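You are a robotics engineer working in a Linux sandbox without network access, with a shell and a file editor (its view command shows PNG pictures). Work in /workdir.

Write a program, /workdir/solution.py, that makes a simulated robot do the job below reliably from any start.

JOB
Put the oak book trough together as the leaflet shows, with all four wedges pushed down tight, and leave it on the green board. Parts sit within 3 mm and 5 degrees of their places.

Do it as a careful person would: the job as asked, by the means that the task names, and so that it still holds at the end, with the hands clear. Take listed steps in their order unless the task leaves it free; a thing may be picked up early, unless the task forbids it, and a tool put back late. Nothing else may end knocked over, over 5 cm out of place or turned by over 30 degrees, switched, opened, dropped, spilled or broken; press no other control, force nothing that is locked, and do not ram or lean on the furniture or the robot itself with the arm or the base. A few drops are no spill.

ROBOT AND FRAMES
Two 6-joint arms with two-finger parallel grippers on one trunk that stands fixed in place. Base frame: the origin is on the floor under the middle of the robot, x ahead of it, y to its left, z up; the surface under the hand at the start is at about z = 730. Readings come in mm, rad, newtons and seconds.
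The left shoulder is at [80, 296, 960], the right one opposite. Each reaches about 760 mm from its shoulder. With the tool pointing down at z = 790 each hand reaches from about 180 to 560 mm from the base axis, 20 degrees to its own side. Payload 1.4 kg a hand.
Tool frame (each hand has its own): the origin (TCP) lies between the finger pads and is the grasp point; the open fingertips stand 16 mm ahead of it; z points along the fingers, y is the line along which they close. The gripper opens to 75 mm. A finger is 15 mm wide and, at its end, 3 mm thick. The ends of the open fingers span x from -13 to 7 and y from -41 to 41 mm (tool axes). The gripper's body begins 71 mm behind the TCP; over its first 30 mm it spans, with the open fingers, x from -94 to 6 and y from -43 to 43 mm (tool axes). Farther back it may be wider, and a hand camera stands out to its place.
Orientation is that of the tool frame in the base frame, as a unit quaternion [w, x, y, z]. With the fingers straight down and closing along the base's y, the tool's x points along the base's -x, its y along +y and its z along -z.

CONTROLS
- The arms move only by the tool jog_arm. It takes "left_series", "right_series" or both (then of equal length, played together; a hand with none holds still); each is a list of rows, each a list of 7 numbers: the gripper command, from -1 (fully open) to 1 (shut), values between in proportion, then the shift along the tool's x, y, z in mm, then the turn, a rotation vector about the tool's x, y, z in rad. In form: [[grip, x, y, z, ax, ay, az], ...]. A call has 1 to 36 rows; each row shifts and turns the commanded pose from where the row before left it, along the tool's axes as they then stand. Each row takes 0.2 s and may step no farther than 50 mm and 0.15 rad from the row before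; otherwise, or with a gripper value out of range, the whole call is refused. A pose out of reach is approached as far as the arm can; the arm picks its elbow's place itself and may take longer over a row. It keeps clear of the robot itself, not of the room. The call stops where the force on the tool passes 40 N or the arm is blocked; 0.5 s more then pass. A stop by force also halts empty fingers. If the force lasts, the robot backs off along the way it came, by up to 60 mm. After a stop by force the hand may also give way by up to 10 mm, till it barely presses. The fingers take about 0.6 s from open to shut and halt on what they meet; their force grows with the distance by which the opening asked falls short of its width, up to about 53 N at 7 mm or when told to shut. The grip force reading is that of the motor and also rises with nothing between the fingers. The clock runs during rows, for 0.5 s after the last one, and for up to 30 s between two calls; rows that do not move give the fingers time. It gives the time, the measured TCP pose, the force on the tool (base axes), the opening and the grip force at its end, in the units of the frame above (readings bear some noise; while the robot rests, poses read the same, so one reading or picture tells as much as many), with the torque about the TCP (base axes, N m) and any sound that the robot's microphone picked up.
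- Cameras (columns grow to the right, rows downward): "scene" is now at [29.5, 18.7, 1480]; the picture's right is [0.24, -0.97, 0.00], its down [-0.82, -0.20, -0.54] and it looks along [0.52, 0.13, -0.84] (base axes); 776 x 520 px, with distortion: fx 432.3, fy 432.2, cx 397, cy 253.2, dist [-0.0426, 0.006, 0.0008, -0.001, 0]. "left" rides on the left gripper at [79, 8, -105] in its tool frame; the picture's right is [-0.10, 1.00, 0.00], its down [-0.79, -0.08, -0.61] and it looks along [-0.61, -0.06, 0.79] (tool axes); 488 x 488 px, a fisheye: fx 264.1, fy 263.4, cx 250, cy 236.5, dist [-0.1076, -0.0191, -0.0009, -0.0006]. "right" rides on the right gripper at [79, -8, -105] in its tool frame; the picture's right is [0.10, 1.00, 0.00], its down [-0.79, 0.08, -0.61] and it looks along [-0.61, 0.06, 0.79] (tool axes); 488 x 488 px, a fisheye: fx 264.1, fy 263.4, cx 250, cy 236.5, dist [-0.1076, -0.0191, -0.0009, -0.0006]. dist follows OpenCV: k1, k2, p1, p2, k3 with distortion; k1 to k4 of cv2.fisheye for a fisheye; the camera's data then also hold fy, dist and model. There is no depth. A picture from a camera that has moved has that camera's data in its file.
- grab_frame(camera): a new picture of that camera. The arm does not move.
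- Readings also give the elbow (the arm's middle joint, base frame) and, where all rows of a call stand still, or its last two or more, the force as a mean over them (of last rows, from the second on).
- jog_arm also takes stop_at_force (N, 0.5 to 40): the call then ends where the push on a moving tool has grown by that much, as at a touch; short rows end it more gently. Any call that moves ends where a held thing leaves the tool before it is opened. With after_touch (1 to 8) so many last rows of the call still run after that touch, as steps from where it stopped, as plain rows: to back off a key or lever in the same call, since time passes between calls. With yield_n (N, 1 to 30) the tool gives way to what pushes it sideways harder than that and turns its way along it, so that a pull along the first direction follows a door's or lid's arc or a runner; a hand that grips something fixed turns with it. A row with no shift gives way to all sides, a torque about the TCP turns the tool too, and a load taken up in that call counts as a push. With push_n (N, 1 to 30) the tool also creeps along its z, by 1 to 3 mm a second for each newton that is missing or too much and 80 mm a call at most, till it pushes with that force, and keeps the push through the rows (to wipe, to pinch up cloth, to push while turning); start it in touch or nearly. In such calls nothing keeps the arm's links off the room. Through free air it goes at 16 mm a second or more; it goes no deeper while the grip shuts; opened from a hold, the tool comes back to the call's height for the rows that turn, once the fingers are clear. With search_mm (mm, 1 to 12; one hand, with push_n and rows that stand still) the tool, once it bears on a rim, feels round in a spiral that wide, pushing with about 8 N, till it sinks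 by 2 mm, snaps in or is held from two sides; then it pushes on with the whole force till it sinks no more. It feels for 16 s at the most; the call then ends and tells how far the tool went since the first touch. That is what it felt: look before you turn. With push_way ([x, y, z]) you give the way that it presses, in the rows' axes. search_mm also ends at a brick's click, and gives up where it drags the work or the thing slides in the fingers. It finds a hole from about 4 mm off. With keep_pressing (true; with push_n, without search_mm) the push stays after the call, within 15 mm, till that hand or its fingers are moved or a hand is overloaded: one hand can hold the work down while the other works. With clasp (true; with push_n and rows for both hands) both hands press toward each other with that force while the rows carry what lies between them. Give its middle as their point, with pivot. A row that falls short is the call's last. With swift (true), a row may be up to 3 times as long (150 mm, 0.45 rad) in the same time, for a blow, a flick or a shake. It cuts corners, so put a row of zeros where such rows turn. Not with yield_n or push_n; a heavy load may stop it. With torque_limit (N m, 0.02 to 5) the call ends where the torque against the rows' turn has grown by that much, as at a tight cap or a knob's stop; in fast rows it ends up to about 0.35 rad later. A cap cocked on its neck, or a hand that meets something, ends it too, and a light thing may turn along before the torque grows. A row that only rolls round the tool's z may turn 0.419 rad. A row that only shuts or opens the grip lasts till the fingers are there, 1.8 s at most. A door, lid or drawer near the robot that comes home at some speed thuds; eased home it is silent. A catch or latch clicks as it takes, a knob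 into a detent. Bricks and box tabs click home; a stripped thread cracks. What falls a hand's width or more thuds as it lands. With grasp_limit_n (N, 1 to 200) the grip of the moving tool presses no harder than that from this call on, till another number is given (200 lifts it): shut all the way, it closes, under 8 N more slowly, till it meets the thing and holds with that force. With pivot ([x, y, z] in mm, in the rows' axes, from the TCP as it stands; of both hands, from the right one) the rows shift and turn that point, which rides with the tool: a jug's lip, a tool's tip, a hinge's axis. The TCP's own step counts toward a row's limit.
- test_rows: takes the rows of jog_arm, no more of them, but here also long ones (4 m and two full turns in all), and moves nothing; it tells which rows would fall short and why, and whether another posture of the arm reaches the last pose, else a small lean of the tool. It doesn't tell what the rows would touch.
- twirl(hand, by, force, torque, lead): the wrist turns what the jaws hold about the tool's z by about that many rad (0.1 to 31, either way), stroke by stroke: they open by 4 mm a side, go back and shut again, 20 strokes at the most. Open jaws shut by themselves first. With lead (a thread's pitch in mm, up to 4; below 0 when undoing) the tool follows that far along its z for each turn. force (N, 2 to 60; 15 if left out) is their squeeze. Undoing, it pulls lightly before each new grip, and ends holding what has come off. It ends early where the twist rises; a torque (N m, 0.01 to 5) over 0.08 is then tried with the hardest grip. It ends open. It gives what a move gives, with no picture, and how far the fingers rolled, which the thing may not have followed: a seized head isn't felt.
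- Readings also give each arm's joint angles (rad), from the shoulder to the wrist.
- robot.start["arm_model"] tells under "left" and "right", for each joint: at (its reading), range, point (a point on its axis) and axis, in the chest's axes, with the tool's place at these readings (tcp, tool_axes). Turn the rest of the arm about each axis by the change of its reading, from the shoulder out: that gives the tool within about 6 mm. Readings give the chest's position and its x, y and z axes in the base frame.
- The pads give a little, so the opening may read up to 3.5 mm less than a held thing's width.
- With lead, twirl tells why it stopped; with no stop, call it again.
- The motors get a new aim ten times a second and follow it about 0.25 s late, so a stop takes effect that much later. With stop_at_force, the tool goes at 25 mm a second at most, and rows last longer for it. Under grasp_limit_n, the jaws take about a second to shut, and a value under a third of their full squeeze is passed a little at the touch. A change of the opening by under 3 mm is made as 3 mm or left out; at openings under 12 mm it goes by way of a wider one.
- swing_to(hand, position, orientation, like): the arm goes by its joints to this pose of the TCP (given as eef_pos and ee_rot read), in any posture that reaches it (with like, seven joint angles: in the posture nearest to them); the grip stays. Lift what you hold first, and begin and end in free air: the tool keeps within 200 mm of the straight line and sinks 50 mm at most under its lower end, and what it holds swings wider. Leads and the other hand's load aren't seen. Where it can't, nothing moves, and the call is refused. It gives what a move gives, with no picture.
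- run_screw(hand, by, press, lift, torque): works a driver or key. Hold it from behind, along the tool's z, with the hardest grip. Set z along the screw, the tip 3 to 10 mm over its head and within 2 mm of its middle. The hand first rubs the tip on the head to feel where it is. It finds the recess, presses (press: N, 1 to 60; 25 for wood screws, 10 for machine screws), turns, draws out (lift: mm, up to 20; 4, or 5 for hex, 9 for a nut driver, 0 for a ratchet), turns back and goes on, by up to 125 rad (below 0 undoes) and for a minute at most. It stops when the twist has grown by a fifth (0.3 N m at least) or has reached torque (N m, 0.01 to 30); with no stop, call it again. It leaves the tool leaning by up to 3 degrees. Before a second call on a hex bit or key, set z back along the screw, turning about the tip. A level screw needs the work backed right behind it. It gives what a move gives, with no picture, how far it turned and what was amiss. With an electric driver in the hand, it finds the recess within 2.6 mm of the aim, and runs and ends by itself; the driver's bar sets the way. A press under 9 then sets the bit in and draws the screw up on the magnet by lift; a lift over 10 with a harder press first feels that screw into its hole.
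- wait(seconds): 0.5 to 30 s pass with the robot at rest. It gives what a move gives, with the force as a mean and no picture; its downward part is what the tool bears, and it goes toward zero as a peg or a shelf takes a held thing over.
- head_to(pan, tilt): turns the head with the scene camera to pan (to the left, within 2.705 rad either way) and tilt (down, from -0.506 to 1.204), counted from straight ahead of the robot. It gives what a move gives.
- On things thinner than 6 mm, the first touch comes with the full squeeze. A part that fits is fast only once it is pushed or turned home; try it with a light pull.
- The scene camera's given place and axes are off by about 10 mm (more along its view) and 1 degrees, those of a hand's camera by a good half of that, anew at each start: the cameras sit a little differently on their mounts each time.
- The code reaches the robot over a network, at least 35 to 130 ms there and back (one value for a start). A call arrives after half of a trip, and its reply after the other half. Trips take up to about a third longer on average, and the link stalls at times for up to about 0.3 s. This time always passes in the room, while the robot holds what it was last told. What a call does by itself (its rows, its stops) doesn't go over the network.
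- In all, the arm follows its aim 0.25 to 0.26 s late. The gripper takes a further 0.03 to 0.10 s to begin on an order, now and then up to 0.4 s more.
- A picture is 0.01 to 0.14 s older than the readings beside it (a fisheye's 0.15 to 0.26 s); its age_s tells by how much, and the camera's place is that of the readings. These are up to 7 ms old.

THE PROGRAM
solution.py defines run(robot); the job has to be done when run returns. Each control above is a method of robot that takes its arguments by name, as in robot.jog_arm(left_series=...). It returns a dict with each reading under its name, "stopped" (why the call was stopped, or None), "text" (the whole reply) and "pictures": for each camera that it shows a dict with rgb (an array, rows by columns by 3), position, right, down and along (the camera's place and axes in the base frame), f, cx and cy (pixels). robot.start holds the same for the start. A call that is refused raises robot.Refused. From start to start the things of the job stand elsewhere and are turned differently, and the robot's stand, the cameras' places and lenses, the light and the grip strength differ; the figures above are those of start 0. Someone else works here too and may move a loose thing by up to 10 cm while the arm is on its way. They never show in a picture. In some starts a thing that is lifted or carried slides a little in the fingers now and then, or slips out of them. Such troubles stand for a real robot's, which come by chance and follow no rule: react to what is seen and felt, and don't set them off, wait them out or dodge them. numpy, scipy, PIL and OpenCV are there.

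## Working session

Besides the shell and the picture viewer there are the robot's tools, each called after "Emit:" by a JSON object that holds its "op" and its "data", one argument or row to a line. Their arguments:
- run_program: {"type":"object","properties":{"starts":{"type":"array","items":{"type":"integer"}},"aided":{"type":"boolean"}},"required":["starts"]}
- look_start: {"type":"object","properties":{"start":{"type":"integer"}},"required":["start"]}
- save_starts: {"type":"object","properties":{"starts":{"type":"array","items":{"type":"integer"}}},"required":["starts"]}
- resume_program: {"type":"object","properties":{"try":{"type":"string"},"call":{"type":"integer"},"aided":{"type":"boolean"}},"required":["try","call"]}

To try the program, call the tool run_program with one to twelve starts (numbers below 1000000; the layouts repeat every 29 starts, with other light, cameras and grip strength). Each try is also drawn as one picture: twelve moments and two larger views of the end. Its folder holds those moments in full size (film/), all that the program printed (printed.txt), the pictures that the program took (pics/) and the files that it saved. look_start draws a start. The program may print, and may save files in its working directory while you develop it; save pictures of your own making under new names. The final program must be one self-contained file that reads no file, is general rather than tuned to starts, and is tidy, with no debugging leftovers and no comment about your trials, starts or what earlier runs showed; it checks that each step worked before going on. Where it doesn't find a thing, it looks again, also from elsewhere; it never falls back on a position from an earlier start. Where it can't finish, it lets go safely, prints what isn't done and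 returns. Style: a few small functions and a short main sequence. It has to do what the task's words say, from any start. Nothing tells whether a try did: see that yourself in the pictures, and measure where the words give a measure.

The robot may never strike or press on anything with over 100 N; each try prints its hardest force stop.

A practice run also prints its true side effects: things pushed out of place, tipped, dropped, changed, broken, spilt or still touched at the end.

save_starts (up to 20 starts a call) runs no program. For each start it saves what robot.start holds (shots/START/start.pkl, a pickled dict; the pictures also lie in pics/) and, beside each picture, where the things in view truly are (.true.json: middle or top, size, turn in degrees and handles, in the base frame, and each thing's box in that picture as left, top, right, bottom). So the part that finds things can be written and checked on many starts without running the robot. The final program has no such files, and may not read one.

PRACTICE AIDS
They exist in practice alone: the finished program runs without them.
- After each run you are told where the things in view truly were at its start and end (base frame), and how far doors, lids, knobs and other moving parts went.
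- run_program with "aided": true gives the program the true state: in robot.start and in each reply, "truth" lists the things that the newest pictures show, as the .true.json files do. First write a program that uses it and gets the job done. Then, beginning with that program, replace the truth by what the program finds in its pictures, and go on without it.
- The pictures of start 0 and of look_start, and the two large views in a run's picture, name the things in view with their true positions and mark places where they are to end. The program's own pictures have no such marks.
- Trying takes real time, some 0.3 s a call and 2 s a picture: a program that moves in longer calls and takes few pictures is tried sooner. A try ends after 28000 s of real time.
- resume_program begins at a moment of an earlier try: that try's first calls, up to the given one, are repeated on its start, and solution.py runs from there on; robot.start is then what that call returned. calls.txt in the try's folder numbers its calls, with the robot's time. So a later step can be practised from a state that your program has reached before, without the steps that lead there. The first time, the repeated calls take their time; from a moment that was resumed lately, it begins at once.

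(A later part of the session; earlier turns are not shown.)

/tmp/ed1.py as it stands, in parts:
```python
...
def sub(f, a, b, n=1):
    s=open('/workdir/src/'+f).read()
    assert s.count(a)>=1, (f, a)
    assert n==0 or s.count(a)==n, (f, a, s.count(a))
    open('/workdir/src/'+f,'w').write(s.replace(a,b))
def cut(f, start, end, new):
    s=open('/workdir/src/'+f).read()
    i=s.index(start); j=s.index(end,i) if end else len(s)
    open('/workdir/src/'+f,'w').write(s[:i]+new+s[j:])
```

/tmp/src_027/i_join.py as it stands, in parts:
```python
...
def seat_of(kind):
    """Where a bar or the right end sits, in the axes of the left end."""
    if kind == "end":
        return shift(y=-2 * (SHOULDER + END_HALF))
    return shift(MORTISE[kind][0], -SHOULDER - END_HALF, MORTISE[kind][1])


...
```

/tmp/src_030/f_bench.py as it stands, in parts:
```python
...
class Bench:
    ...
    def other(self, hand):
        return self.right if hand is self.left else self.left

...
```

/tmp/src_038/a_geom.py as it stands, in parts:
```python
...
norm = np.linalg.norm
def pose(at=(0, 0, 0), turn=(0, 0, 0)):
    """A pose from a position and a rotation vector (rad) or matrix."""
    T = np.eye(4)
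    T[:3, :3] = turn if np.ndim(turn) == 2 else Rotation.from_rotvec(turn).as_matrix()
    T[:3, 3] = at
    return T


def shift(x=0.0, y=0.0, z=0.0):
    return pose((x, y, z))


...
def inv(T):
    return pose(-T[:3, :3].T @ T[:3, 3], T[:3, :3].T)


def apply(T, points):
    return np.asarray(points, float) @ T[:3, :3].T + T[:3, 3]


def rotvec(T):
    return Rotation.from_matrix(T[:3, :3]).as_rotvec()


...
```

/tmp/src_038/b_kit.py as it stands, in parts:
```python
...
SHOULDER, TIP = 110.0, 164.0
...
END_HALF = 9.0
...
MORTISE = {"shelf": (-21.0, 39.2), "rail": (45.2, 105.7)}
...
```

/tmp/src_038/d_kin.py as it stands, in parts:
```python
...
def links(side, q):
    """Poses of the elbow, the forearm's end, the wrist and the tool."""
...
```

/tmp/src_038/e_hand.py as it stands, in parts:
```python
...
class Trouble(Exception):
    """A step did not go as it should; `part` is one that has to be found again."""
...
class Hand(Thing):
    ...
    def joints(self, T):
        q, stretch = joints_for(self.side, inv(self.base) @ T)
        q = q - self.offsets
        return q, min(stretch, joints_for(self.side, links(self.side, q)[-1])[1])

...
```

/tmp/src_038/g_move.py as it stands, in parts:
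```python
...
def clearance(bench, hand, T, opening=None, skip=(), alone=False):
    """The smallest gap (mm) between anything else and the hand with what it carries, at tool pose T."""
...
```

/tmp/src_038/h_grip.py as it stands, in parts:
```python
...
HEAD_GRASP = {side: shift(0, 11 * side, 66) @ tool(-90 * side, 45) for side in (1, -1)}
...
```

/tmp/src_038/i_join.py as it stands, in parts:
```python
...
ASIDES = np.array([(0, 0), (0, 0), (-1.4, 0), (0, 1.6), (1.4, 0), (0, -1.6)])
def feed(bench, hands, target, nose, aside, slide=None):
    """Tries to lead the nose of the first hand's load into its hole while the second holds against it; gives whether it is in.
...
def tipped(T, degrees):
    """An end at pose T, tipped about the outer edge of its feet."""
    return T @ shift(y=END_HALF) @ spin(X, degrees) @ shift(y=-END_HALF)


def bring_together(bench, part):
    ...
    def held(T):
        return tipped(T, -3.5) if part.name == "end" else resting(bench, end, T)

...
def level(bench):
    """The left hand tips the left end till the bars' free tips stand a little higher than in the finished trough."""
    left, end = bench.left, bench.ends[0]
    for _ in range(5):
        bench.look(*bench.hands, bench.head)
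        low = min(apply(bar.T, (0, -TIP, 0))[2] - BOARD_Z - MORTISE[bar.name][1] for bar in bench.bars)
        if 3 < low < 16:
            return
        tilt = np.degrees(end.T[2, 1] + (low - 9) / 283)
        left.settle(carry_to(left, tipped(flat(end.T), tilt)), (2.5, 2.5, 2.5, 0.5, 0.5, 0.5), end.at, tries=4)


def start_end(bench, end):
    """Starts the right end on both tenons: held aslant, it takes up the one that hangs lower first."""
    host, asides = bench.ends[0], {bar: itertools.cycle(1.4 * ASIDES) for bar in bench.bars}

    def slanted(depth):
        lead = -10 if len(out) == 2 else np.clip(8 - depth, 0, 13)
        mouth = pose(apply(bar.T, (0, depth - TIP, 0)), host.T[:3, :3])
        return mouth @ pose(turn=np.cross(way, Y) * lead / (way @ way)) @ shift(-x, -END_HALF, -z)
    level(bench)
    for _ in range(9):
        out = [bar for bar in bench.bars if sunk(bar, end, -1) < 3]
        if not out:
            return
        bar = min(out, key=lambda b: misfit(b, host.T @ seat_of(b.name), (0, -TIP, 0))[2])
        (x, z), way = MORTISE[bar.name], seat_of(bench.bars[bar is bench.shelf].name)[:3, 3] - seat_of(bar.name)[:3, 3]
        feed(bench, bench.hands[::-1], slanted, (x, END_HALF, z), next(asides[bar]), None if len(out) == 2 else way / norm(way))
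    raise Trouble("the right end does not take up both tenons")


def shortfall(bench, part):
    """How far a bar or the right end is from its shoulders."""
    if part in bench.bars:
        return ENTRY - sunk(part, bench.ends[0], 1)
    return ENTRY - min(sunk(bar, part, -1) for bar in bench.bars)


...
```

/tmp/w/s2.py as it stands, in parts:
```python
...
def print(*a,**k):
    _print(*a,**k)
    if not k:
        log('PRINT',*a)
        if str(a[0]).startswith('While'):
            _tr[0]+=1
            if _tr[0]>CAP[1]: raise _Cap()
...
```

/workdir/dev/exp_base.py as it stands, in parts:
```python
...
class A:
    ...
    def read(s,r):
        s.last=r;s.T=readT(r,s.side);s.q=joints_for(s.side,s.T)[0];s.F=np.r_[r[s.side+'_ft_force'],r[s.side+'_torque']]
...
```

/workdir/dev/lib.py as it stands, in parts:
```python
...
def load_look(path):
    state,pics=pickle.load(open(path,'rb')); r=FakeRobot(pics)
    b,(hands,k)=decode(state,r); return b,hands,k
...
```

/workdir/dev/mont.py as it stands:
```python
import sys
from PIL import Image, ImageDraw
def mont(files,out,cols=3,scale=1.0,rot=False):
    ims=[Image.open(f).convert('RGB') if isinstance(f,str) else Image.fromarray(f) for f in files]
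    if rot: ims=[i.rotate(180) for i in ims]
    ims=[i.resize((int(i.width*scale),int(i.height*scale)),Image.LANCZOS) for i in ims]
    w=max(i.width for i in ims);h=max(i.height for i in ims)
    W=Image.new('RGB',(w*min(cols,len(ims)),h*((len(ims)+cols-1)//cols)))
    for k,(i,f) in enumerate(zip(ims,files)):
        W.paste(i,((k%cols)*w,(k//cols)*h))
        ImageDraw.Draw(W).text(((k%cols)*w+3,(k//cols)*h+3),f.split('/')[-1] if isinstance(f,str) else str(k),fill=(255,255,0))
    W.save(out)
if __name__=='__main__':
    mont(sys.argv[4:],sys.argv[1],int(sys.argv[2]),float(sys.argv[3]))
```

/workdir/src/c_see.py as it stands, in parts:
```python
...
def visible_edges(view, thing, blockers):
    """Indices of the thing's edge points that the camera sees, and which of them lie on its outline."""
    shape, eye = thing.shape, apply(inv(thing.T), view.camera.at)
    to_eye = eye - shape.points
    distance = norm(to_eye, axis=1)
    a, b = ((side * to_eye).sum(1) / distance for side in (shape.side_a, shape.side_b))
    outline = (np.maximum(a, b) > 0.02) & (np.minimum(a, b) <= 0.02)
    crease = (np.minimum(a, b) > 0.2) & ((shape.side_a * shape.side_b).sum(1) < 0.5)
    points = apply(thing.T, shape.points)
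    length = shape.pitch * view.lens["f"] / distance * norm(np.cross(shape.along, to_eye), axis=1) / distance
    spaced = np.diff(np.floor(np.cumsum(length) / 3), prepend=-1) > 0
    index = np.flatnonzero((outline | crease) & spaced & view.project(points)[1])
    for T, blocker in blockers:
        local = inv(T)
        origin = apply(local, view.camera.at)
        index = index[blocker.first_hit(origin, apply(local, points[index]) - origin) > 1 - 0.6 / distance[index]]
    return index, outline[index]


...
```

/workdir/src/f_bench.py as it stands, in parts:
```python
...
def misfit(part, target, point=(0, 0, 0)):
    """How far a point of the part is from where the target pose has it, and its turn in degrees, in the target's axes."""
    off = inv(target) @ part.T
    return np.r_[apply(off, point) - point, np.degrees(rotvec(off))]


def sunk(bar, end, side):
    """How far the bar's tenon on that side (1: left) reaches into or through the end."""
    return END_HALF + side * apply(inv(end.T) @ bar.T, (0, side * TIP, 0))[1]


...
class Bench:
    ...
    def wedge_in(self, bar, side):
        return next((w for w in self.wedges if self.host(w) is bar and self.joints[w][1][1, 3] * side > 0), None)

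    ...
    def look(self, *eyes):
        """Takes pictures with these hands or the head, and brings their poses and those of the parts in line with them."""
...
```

```bash
cd /workdir; python3 - <<'E'
exec(open('/tmp/ed1.py').read())
sub('c_see.py','''    outline = (np.maximum(a, b) > 0.02) & (np.minimum(a, b) <= 0.02)
''','''    glare = [0.18 * (side @ thing.T[2, :3] > 0.8) for side in (shape.side_a, shape.side_b)]  # a top seen at a glancing angle shines
    outline = (np.maximum(a - glare[0], b - glare[1]) > 0.02) & (np.minimum(a, b) <= 0.02)
''')
sub('i_join.py','tipped(T, -3.5)','tipped(T, -4)')
sub('i_join.py','if 3 < low < 16:','if 6 < low < 17:')
sub('i_join.py','(low - 9) / 283','(low - 11) / 283')
cut('i_join.py','def start_end','def shortfall','''def stray(bar, end):
    """How far beyond its play a tenon that has entered seems to lie from the middle of its mortise: an error of seeing."""
    off = apply(inv(end.T) @ bar.T, (0, sunk(bar, end, -1) / 2 - TIP, 0))[[0, 2]] - MORTISE[bar.name]
    return (off - off.clip(-0.6, 0.6)).clip(-1.5, 1.5)


def start_end(bench, end):
    """Starts the right end on both tenons: held aslant, it takes up the one that hangs lower first."""
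    host, asides = bench.ends[0], {bar: itertools.cycle(ASIDES @ [(1.1, -1.1), (1, 1)]) for bar in bench.bars}

    def slanted(depth):
        lead = -10 if len(out) == 2 else np.clip(8 - depth, 0, 13)
        mouth = pose(apply(bar.T, (0, depth - TIP, 0)), host.T[:3, :3])
        return mouth @ pose(turn=np.cross(way, Y) * lead / (way @ way)) @ shift(-x, -END_HALF, -z)
    for _ in range(9):
        out = [bar for bar in bench.bars if sunk(bar, end, -1) < 3]
        if not out:
            return
        if len(out) == 2:
            level(bench)
        bar = min(out, key=lambda b: misfit(b, host.T @ seat_of(b.name), (0, -TIP, 0))[2])
        other, (x, z) = bench.bars[bar is bench.shelf], MORTISE[bar.name]
        way = seat_of(other.name)[:3, 3] - seat_of(bar.name)[:3, 3]
        aside, slide = (next(asides[bar]), None) if other in out else (next(asides[bar]) - stray(other, end), way / norm(way))
        feed(bench, bench.hands[::-1], slanted, (x, END_HALF, z), aside, slide)
    raise Trouble("the right end does not take up both tenons")


''')
E
grep -n -B26 -A3 "PRINT While" runs/038_start112/log.txt | cut -c1-150; grep -n -B12 -A3 "PRINT While" runs/038_start118/log.txt | cut -c1-150
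```

```text
138-    aim 3.5 0.6 6s [-0.6 -0.6  0.2 -0.4 -0.1 -1.6]
139-    push 2.0 moved [-2.05  1.87 -4.77] 
140-  look 46 t=246 (0.2s) 0.93 l[ 0.5 -0.4 -0.3  0.  -0.  -0.1] s0.98/65 r0.91/46 e0.96/265 w0.76/51
141-       tilt 4.2 s L0.6 [-3.5 -9.9]
142-    misfit 0 [-0.05  0.86 -8.4   0.21 -0.21 -2.09]
143-  FED wedge True
144-drive left hand shelf
145-    brace [ 0.01  0.8  -1.5 ]
146-    push 9.1 moved [-0.49 -0.82 -1.76] 
147-  look 47 t=255 (0.2s) 0.93 l[ 0.7  2.3  0.4 -0.2  0.1  0.3] s0.98/62 r0.79/34 e0.93/270 w0.87/30
148-       tilt 7.2 s L0.6 [-4.5  4.9] ws+1 10.2
149-    brace [ 0.01  0.8  -1.5 ]
150-    push 14.1 moved [-0.49 -0.29 -1.04] 
151-  look 48 t=263 (0.2s) 0.94 l[ 0.2 -0.8 -0.1 -0.1  0.  -0.2] s1.00/62 r0.79/34 e0.93/269 w0.90/30
152-       tilt 7.8 s L0.6 [-4.2  7.1] ws+1 9.2
153-    brace [ 0.01  0.8  -1.5 ]
154-    push 18.2 moved [-0.27 -0.22 -1.16] 
155-  look 49 t=270 (0.3s) 0.93 l[ 0.1  0.5  0.   0.1 -0.   0.1] s0.98/62 r0.68/31 e0.93/270 w0.91/32
156-       tilt 7.8 s L0.5 [-3.6  7.2] ws+1 8.1
157-    brace [ 0.01  0.8  -1.5 ]
158-    push 14.1 moved [ 0.02 -0.03 -0.71] 
159-  look 50 t=278 (0.2s) 0.94 l[-0.1 -0.3  0.2  0.1  0.  -0.1] s0.98/62 r0.71/31 e0.94/266 w0.97/31
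160-       tilt 7.7 s L0.5 [-3.5  6.5] ws+1 7.7
161-    push 18.2 moved [-0.06  0.04 -0.56] 
162-  look 51 t=282 (0.2s) 0.95 l[-0.2 -0.1 -0.   0.  -0.1  0. ] s0.97/61 r0.71/31 e0.96/269 w0.94/33
163-       tilt 7.4 s L0.5 [-3.8  5.3] ws+1 7.1
164:PRINT While wedging the shelf on the left: the wedge does not go down
165-recover False
166-park right hand
167-release left hand
486-       tilt -0.5 s L-0.0 [ 0.5 -2.6] R-0.1 r L-0.2 [ 0.1 -2.8] R0.1 ws+1 -0.7 ws-1 -0.1 wr+1 -2.0 wr-1 -2.0
487-checkpoint 7 t= 783.6
488-fasten left hand shelf
489-take left hand wedge
490-  choose come_near  1.00 (0.0s)
491-  look 143 t=794 (0.3s) 0.93 l[-2.9  3.5  1.2  0.1  0.5 -0.3] s0.98/48 r0.94/36 e0.78/18 e0.93/182 w0.77/35 w0.94/33
492-       tilt -0.1 s L0.2 [-1.5 -0.5] R0.0 r L0.0 [-2.  -0.6] R0.3 ws+1 -0.7 ws-1 -0.1 wr+1 -1.9 wr-1 -2.0
493-    gauge 0.5 0.80/35
494-  look 144 t=797 (0.2s) 0.95 l[-1.6 -1.   0.9 -0.2  0.2  0. ] s1.00/59 r0.88/49 e0.97/207 w0.79/43 w0.97/29
495-  look 145 t=808 (0.3s) 0.91 l[-1.   6.1  0.6 -0.2 -0.1  0.4] s1.00/60 r0.90/51 e0.92/211 w0.57/42 w1.00/31
496-  look 146 t=819 (0.3s) 0.91 l[-0.9  4.3 -0.4  0.1 -0.1  0.1] s1.00/64 r0.86/50 e0.93/193 w0.50/40 w1.00/30
497-  look 147 t=829 (0.3s) 0.95 l[-1.1  4.  -0.   0.  -0.1 -0.1] s1.00/61 r0.96/48 e0.98/193 w0.61/41 w1.00/32
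498:PRINT While wedging the shelf on the left: the left hand missed the wedge
499-recover False
500-park left hand
501-park right hand
--
513-search wedge
514-    found True 0.94 [350.59 210.8  742.63  -3.43  -0.27  10.56]
515-fasten left hand shelf
516-take left hand wedge
517-  choose come_near  1.00 (0.0s)
518-  look 149 t=859 (0.2s) 0.94 l[-2.9 -0.9 -2.3 -0.2  0.9  0.1] s0.98/49 r0.97/40 e0.94/18 e0.95/172 w0.61/36 w1.00/26
519-       tilt -0.0 s L0.0 [-1.3 -0.4] R1.4 r L0.4 [-1.7 -0.6] R2.1 ws+1 0.3 ws-1 -0.1 wr+1 -2.1 wr-1 -2.0
520-    gauge -1.0 0.76/34
521-  look 150 t=862 (0.2s) 0.94 l[-0.3  0.   0.5  0.  -0.1  0.2] s1.00/62 r0.91/47 e0.98/204 w0.53/38 w1.00/28
522-  look 151 t=873 (0.2s) 0.95 l[-0.7  6.3 -0.2 -0.  -0.2  0.2] s1.00/61 r0.98/47 e0.98/189 w0.57/40 w1.00/25
523-  look 152 t=884 (0.3s) 0.94 l[-0.8  4.7 -0.  -0.1 -0.1 -0. ] s1.00/59 r1.00/48 e0.95/188 w0.62/40 w0.97/29
524-  look 153 t=894 (0.2s) 0.94 l[-1.3  4.3 -0.1 -0.1 -0.1  0. ] s0.98/63 r1.00/48 e0.98/182 w0.68/47 w1.00/28
525:PRINT While wedging the shelf on the left: the left hand missed the wedge
526-recover True
527-park left hand
528-park right hand
```

```bash
cd /workdir; sed -n '164,200p' runs/038_start112/log.txt | cut -c1-150; sed -n '526,560p' runs/038_start118/log.txt | cut -c1-150; cd runs; python3 ../dev/mont.py /tmp/a.png 2 1 038_start112/v047_left.jpg 038_start112/v051_left.jpg 038_start118/v144_left.jpg 038_start118/v146_left.jpg
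```

```text
PRINT While wedging the shelf on the left: the wedge does not go down
recover False
park right hand
release left hand
  look 52 t=294 (0.3s) 0.91 l[-0.4 -1.6 -0.7  0.1 -0.1 -0.1] s0.98/50 r0.70/43 e0.94/221 w0.72/39
       tilt 6.1 s L0.1 [-2.2 -1.1] ws+1 7.3
park left hand
find_again
fasten left hand shelf
take left hand wedge
  choose come_near  1.00 (0.0s)
  look 53 t=303 (0.2s) 0.89 l[-0.1  1.9  0.1 -0.1  0.   0.1] s0.98/44 r0.92/52 e1.00/15 e0.90/205 w0.69/36
       tilt 5.9 s L0.3 [-1.1 -1.9] ws+1 7.3
    gauge 5.0 0.82/34
  look 54 t=306 (0.2s) 0.93 l[-0.1 -0.1  0.2 -0.  -0.   0.2] s0.98/56 r0.86/44 e0.94/242 w0.85/41
  look 55 t=311 (0.4s) 0.94 l[ 0.1 -0.3 -0.1 -0.   0.1 -0.3] s1.00/65 r0.68/31 e0.96/270 w0.84/49
drive left hand shelf
    push 9.1 moved [-0.25 -0.57 -5.08] 
  look 56 t=317 (0.2s) 0.95 l[-0.3  0.7  0.4 -0.1 -0.1  0.2] s0.98/65 r0.93/29 e0.95/251 w0.84/31
       tilt 5.7 s L0.3 [-1.5 -2.4] ws+1 0.3
    push 14.1 moved [-0.07  0.48 -1.64] 
  look 57 t=320 (0.2s) 0.97 l[ 0.1 -0.6  0.3 -0.  -0.1 -0.1] s1.00/63 r0.90/30 e0.97/247 w0.94/31
       tilt 5.7 s L0.3 [-1.2 -2.7] ws+1 -1.1
release left hand
  look 58 t=325 (0.2s) 0.93 l[-0.1 -0.1 -1.3  0.2  0.1 -0. ] s0.98/50 r0.95/43 e0.94/231 w0.66/38
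       tilt 5.7 s L0.2 [-1.  -2.9] ws+1 -0.4
checkpoint 2 t= 325.4
join rail
  choose best_grasp [   0.    -25.      9.   -111.63  111.63   27.83] 1.00 (0.0s)
take right hand rail
  choose come_near  1.00 (0.0s)
  look 59 t=333 (0.2s) 0.98 r[-1.6 -1.5 -0.4  0.3 -0.4  0.1] s0.97/160 r0.99/202 e0.88/58
       tilt 6.0 s L0.2 [-1.3 -2.3] ws+1 -0.4
  look 60 t=336 (0.2s) 0.97 r[ 0.2 -0.1 -0.1  0.   0.1 -0.1] s0.97/144 r0.98/207 e0.91/43
  look 61 t=342 (0.2s) 0.98 r[ 0.9 -0.6 -0.  -0.1 -0.  -0.1] s0.98/137 r0.99/158 e0.97/32
lift right hand 25
  look 62 t=346 (0.2s) 0.94 r[-0.2 -0.2 -0.  -0.   0.1  0.1] s0.94/164 r0.92/156 e0.92/61
recover True
park left hand
park right hand
find_again
search shelf
    found True 0.95 [390.    53.33 778.34  -0.07  -0.28   7.82]
search rail
    found True 0.87 [455.1   61.69 844.67  -0.13  -0.52   7.74]
search end
    found True 0.94 [428.1  -62.74 739.17   0.02  -0.17   7.98]
search end
    found True 0.94 [395.55 173.56 739.19   0.1   -0.39   7.97]
search wedge
    found False 0.00 [371.8  184.73 741.28  -3.35  -0.2    7.91]
  choose viewpoints [ 296.66  237.69  930.      3.36 -169.97    0.29] 0.91 (0.0s)
  look 154 t=911 (0.3s) 0.95 l[  8.  -17.4  -2.    0.4  -3.3   0.5] s0.99/118 r0.97/94 e1.00/69 e0.98/46 b1.00/52
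search wedge
    found False 0.00 [371.19 183.82 741.31  -3.5    0.12   7.84]
park left hand
  choose viewpoints [ 315.22 -231.94  930.      3.36 -169.97    0.29] 0.92 (0.0s)
  look 155 t=921 (0.3s) 0.92 r[-3.1 -2.9  4.4  0.2  0.4  0.6] s0.93/87 r0.93/69 e0.91/65 e0.97/60 b1.00/76 w0.75/16
search wedge
    found False 0.00 [371.   185.79 741.34  -3.5    0.02   8.04]
park right hand
  choose viewpoints [ 299.03  177.74  930.      3.36 -169.97    0.29] 0.77 (0.0s)
  look 156 t=931 (0.3s) 0.93 l[ 0.9 -0.2  0.3  0.1 -0.  -0.1] s0.97/117 r0.94/50 e0.99/74 e0.83/46 b1.00/63
search wedge
    found True 0.90 [370.93 183.37 740.97  -3.57   0.21   7.92]
fasten left hand shelf
take left hand wedge
  choose come_near  1.00 (0.0s)
  look 157 t=938 (0.2s) 0.94 l[-4.2 -1.  -2.8 -0.4  0.8  0.1] s0.90/48 r0.95/40 e0.98/162 w0.66/38 w1.00/30
       tilt 0.1 s L-0.6 [-2.2 -0.1] R1.1 r L0.6 [-2.6 -0.4] R1.2 ws+1 -1.0 ws-1 -0.1 wr+1 -2.1 wr-1 -2.0
    gauge 2.0 0.72/39
  look 158 t=943 (0.2s) 0.93 l[ 1.   1.2  0.7 -0.  -0.   0.3] s1.00/59 r0.87/47 e0.98/191 w0.57/40 w0.96/28
```

View /tmp/a.png

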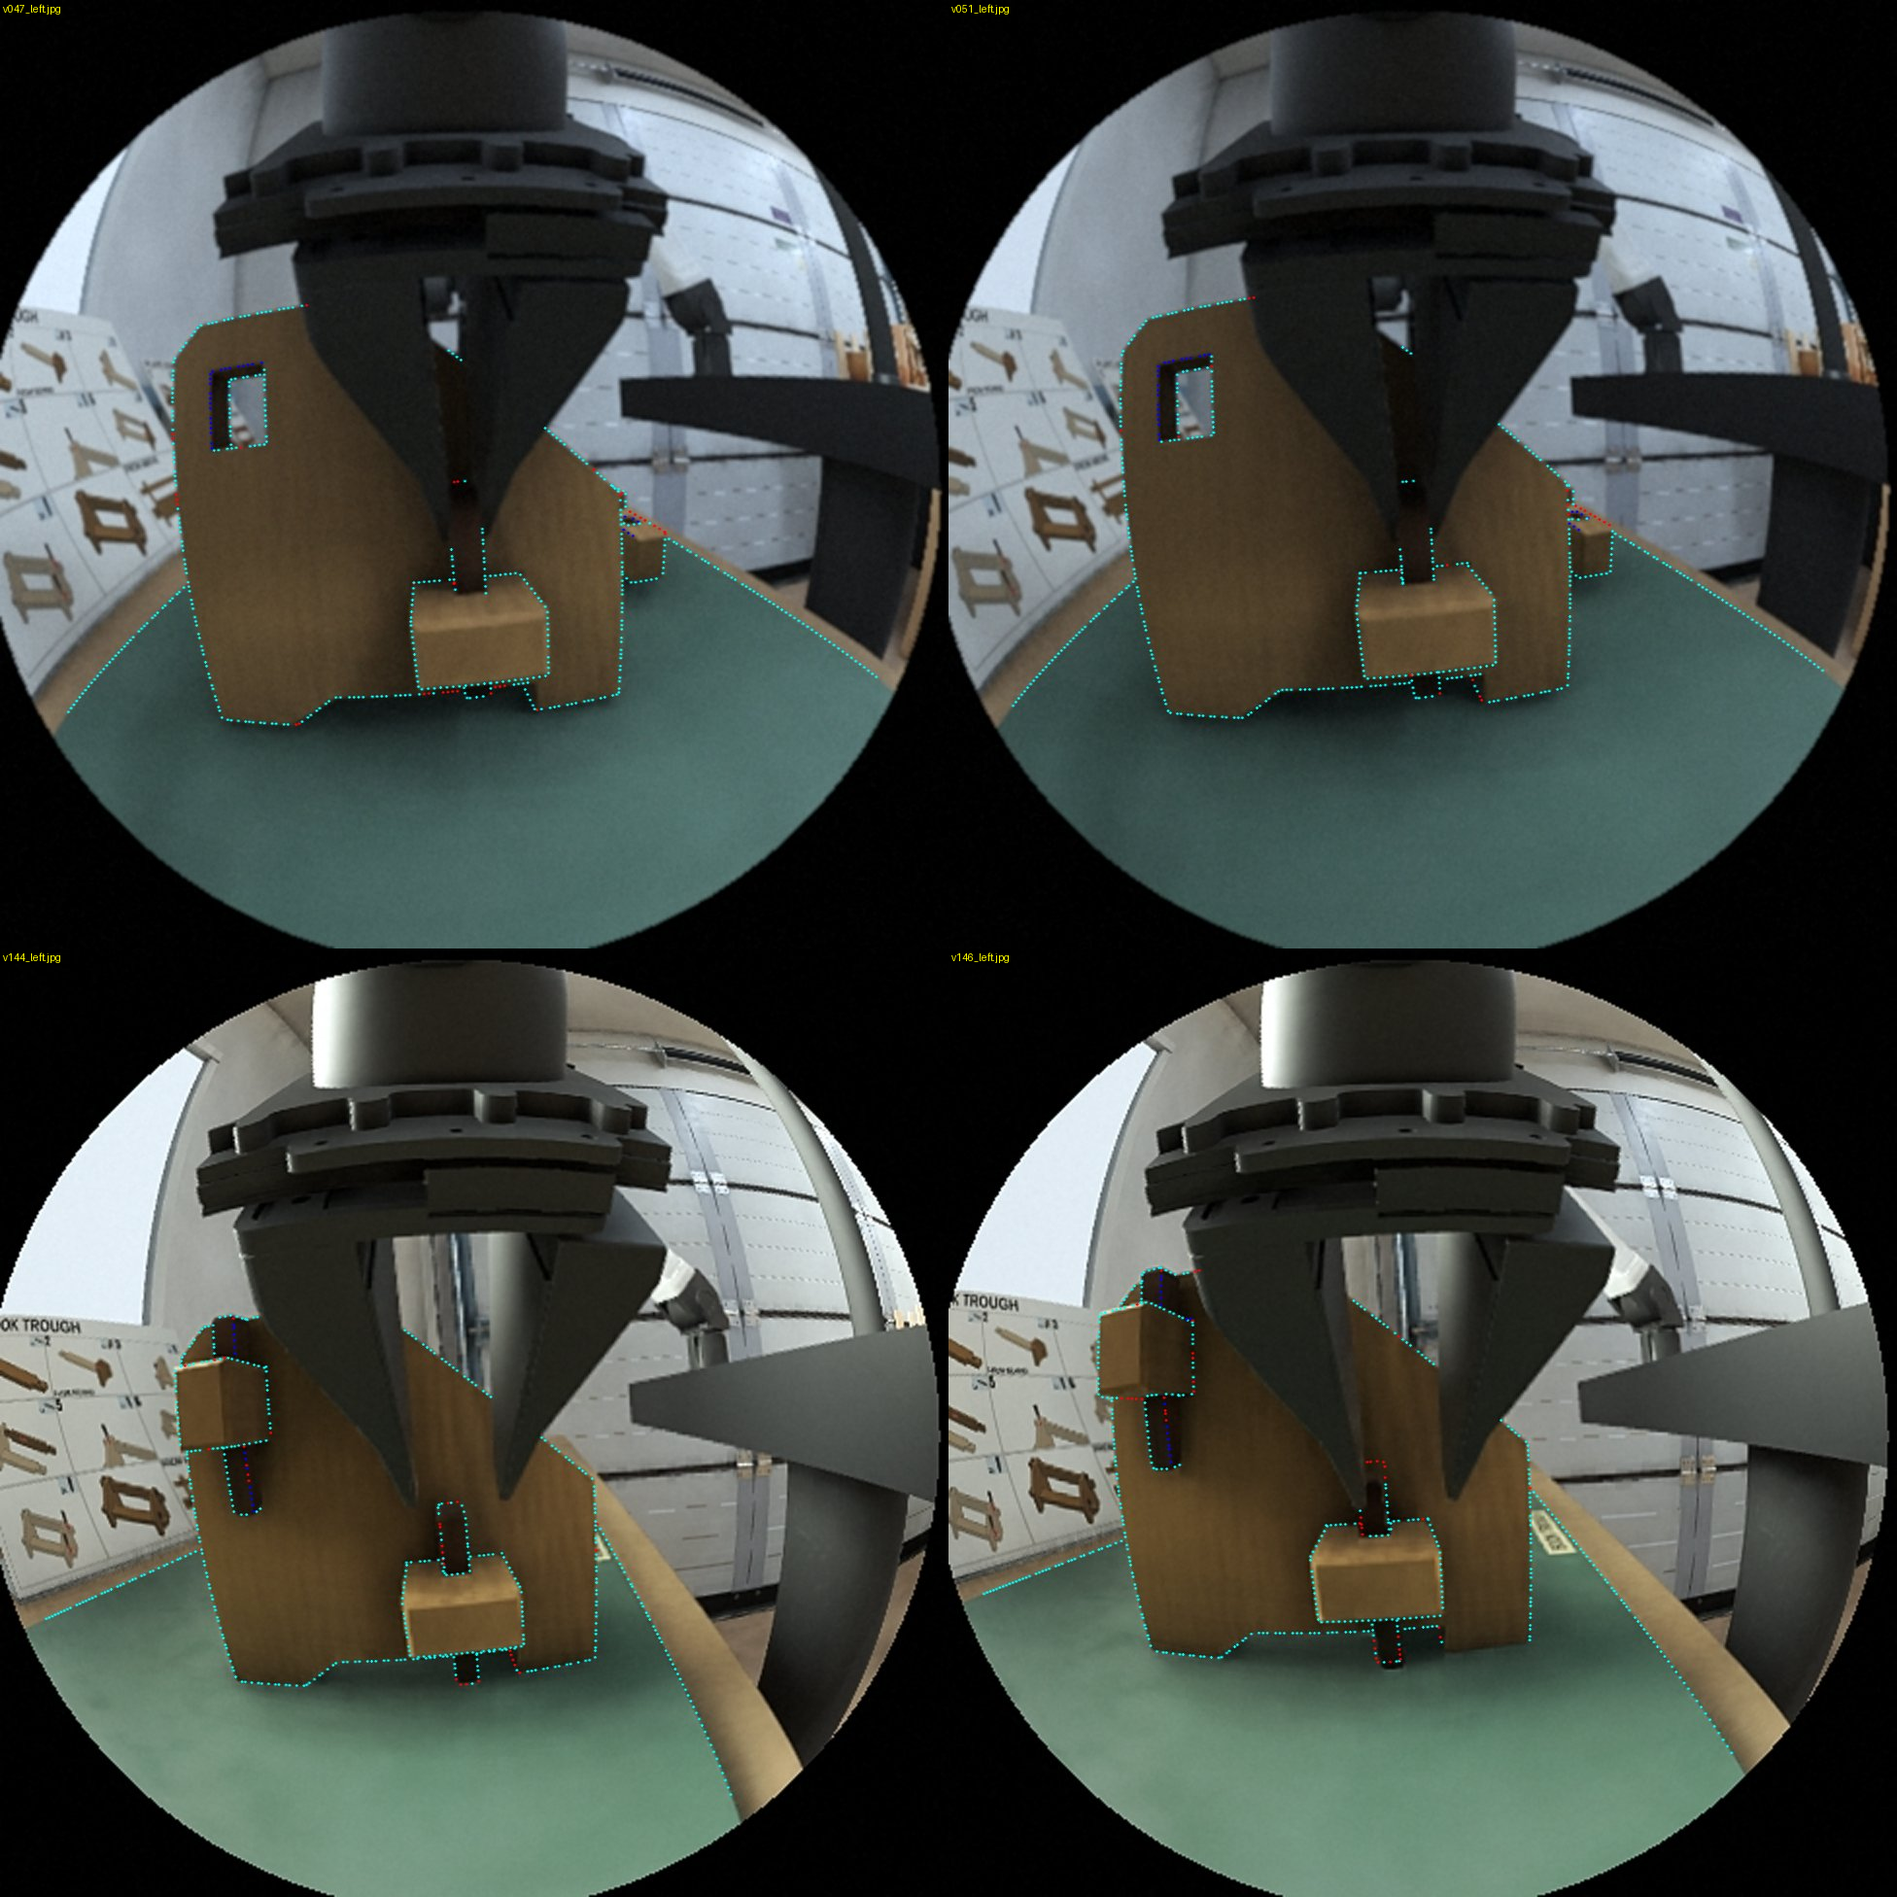

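```bash
cd /workdir; cat > /tmp/h7.py <<'E'
exec(open('/workdir/dev/lib.py').read())
np.set_printoptions(linewidth=200)
for l in open('/workdir/runs/038_start118/joints.txt'):
    w=l.split(); t=float(w[1])
    if w[0]=='left' and 790<t<812:
        v=np.array(w[2:],float); aim,q=v[:6],v[6:12]; T=links('left',q)[-1]
        print('%.1f'%t,T[:3,3].round(1),((aim-q)*1000).round(),(q*1000).round(),v[12:15].round())
for k in (143,144,145,146,147,150,151,158,159):
    b,hands,_=load_look('/workdir/runs/038_start118/k%03d.pkl'%k); w=b.wedge_in(b.shelf,1); h=b.left
    g0=(inv(w.T@HEAD_GRASP[1])@h.T)[:3,3]; b.look(*hands); print(k,g0.round(1),(inv(w.T@HEAD_GRASP[1])@h.T)[:3,3].round(1),np.degrees(rotvec(inv(w.T@HEAD_GRASP[1])@h.T)).round(1),'reach %.2f'%h.joints(w.T@HEAD_GRASP[1])[1],'clear %.0f'%clearance(b,h,w.T@HEAD_GRASP[1],22,[w]),(h.lead*1000).round().ravel())
E
python3 /tmp/h7.py
```

```text
792.4 [323.  294.7 845.5] [ -3.   5. -15.  19. -13. -11.] [ -331.   184.  2288.   795.   761. -1733.] [ 0. -1.  0.]
793.9 [323.2 295.  845.5] [ -2.   4. -15.  18. -13.  -4.] [ -332.   184.  2288.   796.   761. -1741.] [-0. -1. -0.]
796.3 [328.8 262.6 822.5] [ -1.  -3. -14.   5. -10.   5.] [ -201.   215.  2363.   568.   759. -1546.] [ 0.  1. -2.]
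797.4 [334.6 259.7 823.4] [-1. -2. -2.  8. -1. -2.] [ -196.   215.  2367.   533.   741. -1537.] [2. 1. 0.]
799.6 [332.  245.7 812.2] [ 11.  21. -17. -20.   9.  -3.] [ -143.   234.  2405.   432.   747. -1435.] [-5.  4.  5.]
800.6 [332.5 245.4 811.8] [ 14.  17.   2. -48.  -0.  -8.] [ -142.   237.  2404.   429.   745. -1439.] [-2.  7.  9.]
801.7 [335.5 242.5 811.2] [  8.  17.  -1. -27.   8.  -4.] [ -134.   242.  2407.   406.   737. -1443.] [-1.  4.  6.]
802.8 [336.9 241.6 810.8] [  6.  16.   2. -25.  12.  -7.] [ -131.   245.  2406.   395.   736. -1431.] [-2.  3.  6.]
803.8 [337.  241.4 810.5] [  6.  19.   1. -24.  16.  -4.] [ -130.   246.  2407.   393.   736. -1430.] [-3.  3.  8.]
804.9 [337.1 241.4 810.3] [  8.  20.   1. -23.  19.  -5.] [ -131.   247.  2407.   391.   733. -1428.] [-2.  4.  7.]
805.9 [337.1 241.1 810. ] [  6.  20.   0. -21.  18.  -7.] [ -130.   248.  2409.   387.   733. -1424.] [-2.  3.  7.]
807.0 [337.2 241.  809.8] [  6.  17.   3. -24.  19.  -5.] [ -131.   250.  2407.   388.   732. -1426.] [-2.  3.  7.]
808.0 [337.2 241.  809.6] [  6.  18.  -0. -19.  19.  -7.] [ -131.   250.  2409.   385.   730. -1426.] [-2.  4.  8.]
810.1 [345.1 233.8 810. ] [  8.  14.  -3. -13.  20.  -4.] [  -94.   283.  2351.   420.   745. -1418.] [-2.  3.  5.]
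811.2 [345.5 233.3 809.6] [ 10.  23.   0. -23.   9. -10.] [  -92.   283.  2353.   414.   746. -1419.] [-4.  4.  9.]
143 [  2.7  -2.3 -64.3] [  5.5  -2.  -69. ] [0.4 0.5 0.1] reach 0.60 clear 3 [ 4. 24. 24. 22. 14. 17. 18. 30. 17. 19. 35. 22.]
144 [  0.1  -0.2 -25.4] [ -1.   -1.9 -25.6] [-0.5 -1.1  0.5] reach 0.60 clear 2 [ 7. 24. 23. 22. 14. 17. 18. 30. 18. 14. 31. 22.]
145 [-2.7 -3.3 -2.3] [  4.   -9.8 -11.1] [-1.7 -2.  -1.4] reach 0.59 clear 3 [18. 57. 23. 22. 35. 13. 18. 30. 18. 25. 31. 23.]
146 [-1.4 -2.1 -3.2] [  5.1  -9.4 -10.3] [-0.9 -1.5 -1.3] reach 0.58 clear 3 [18. 57. 23. 22. 35. 13. 18. 30. 18. 25. 31. 23.]
147 [-0.6 -2.6 -3.1] [  5.4  -9.2 -10.2] [-1.  -1.7 -0.8] reach 0.59 clear 3 [18. 57. 23. 22. 35. 12. 18. 30. 18. 25. 24. 23.]
150 [ -0.3   0.2 -24.4] [ -0.6  -0.1 -24.5] [-0.3 -0.1  1.1] reach 0.69 clear 3 [15. 57. 23. 22. 35. 15. 18. 27. 24. 17. 27. 23.]
151 [-0.1 -2.6 -3.1] [  6.9  -7.8 -11.1] [-0.  -1.  -1.5] reach 0.68 clear 3 [18. 57. 23. 22. 35. 14. 18. 27. 19. 25. 21. 22.]
158 [  2.6   0.  -24.3] [  3.1   1.3 -25.6] [-0.7 -0.2 -0.2] reach 0.71 clear 3 [13. 57. 18. 22. 35. 16. 15. 35. 24. 17. 24. 23.]
159 [0.4 0.1 1. ] [ 0.1 -0.   1. ] [-0.5 -0.6  0.2] reach 0.71 clear 3 [11. 57. 18. 25. 35. 17. 13. 36. 24. 15. 29. 19.]
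```

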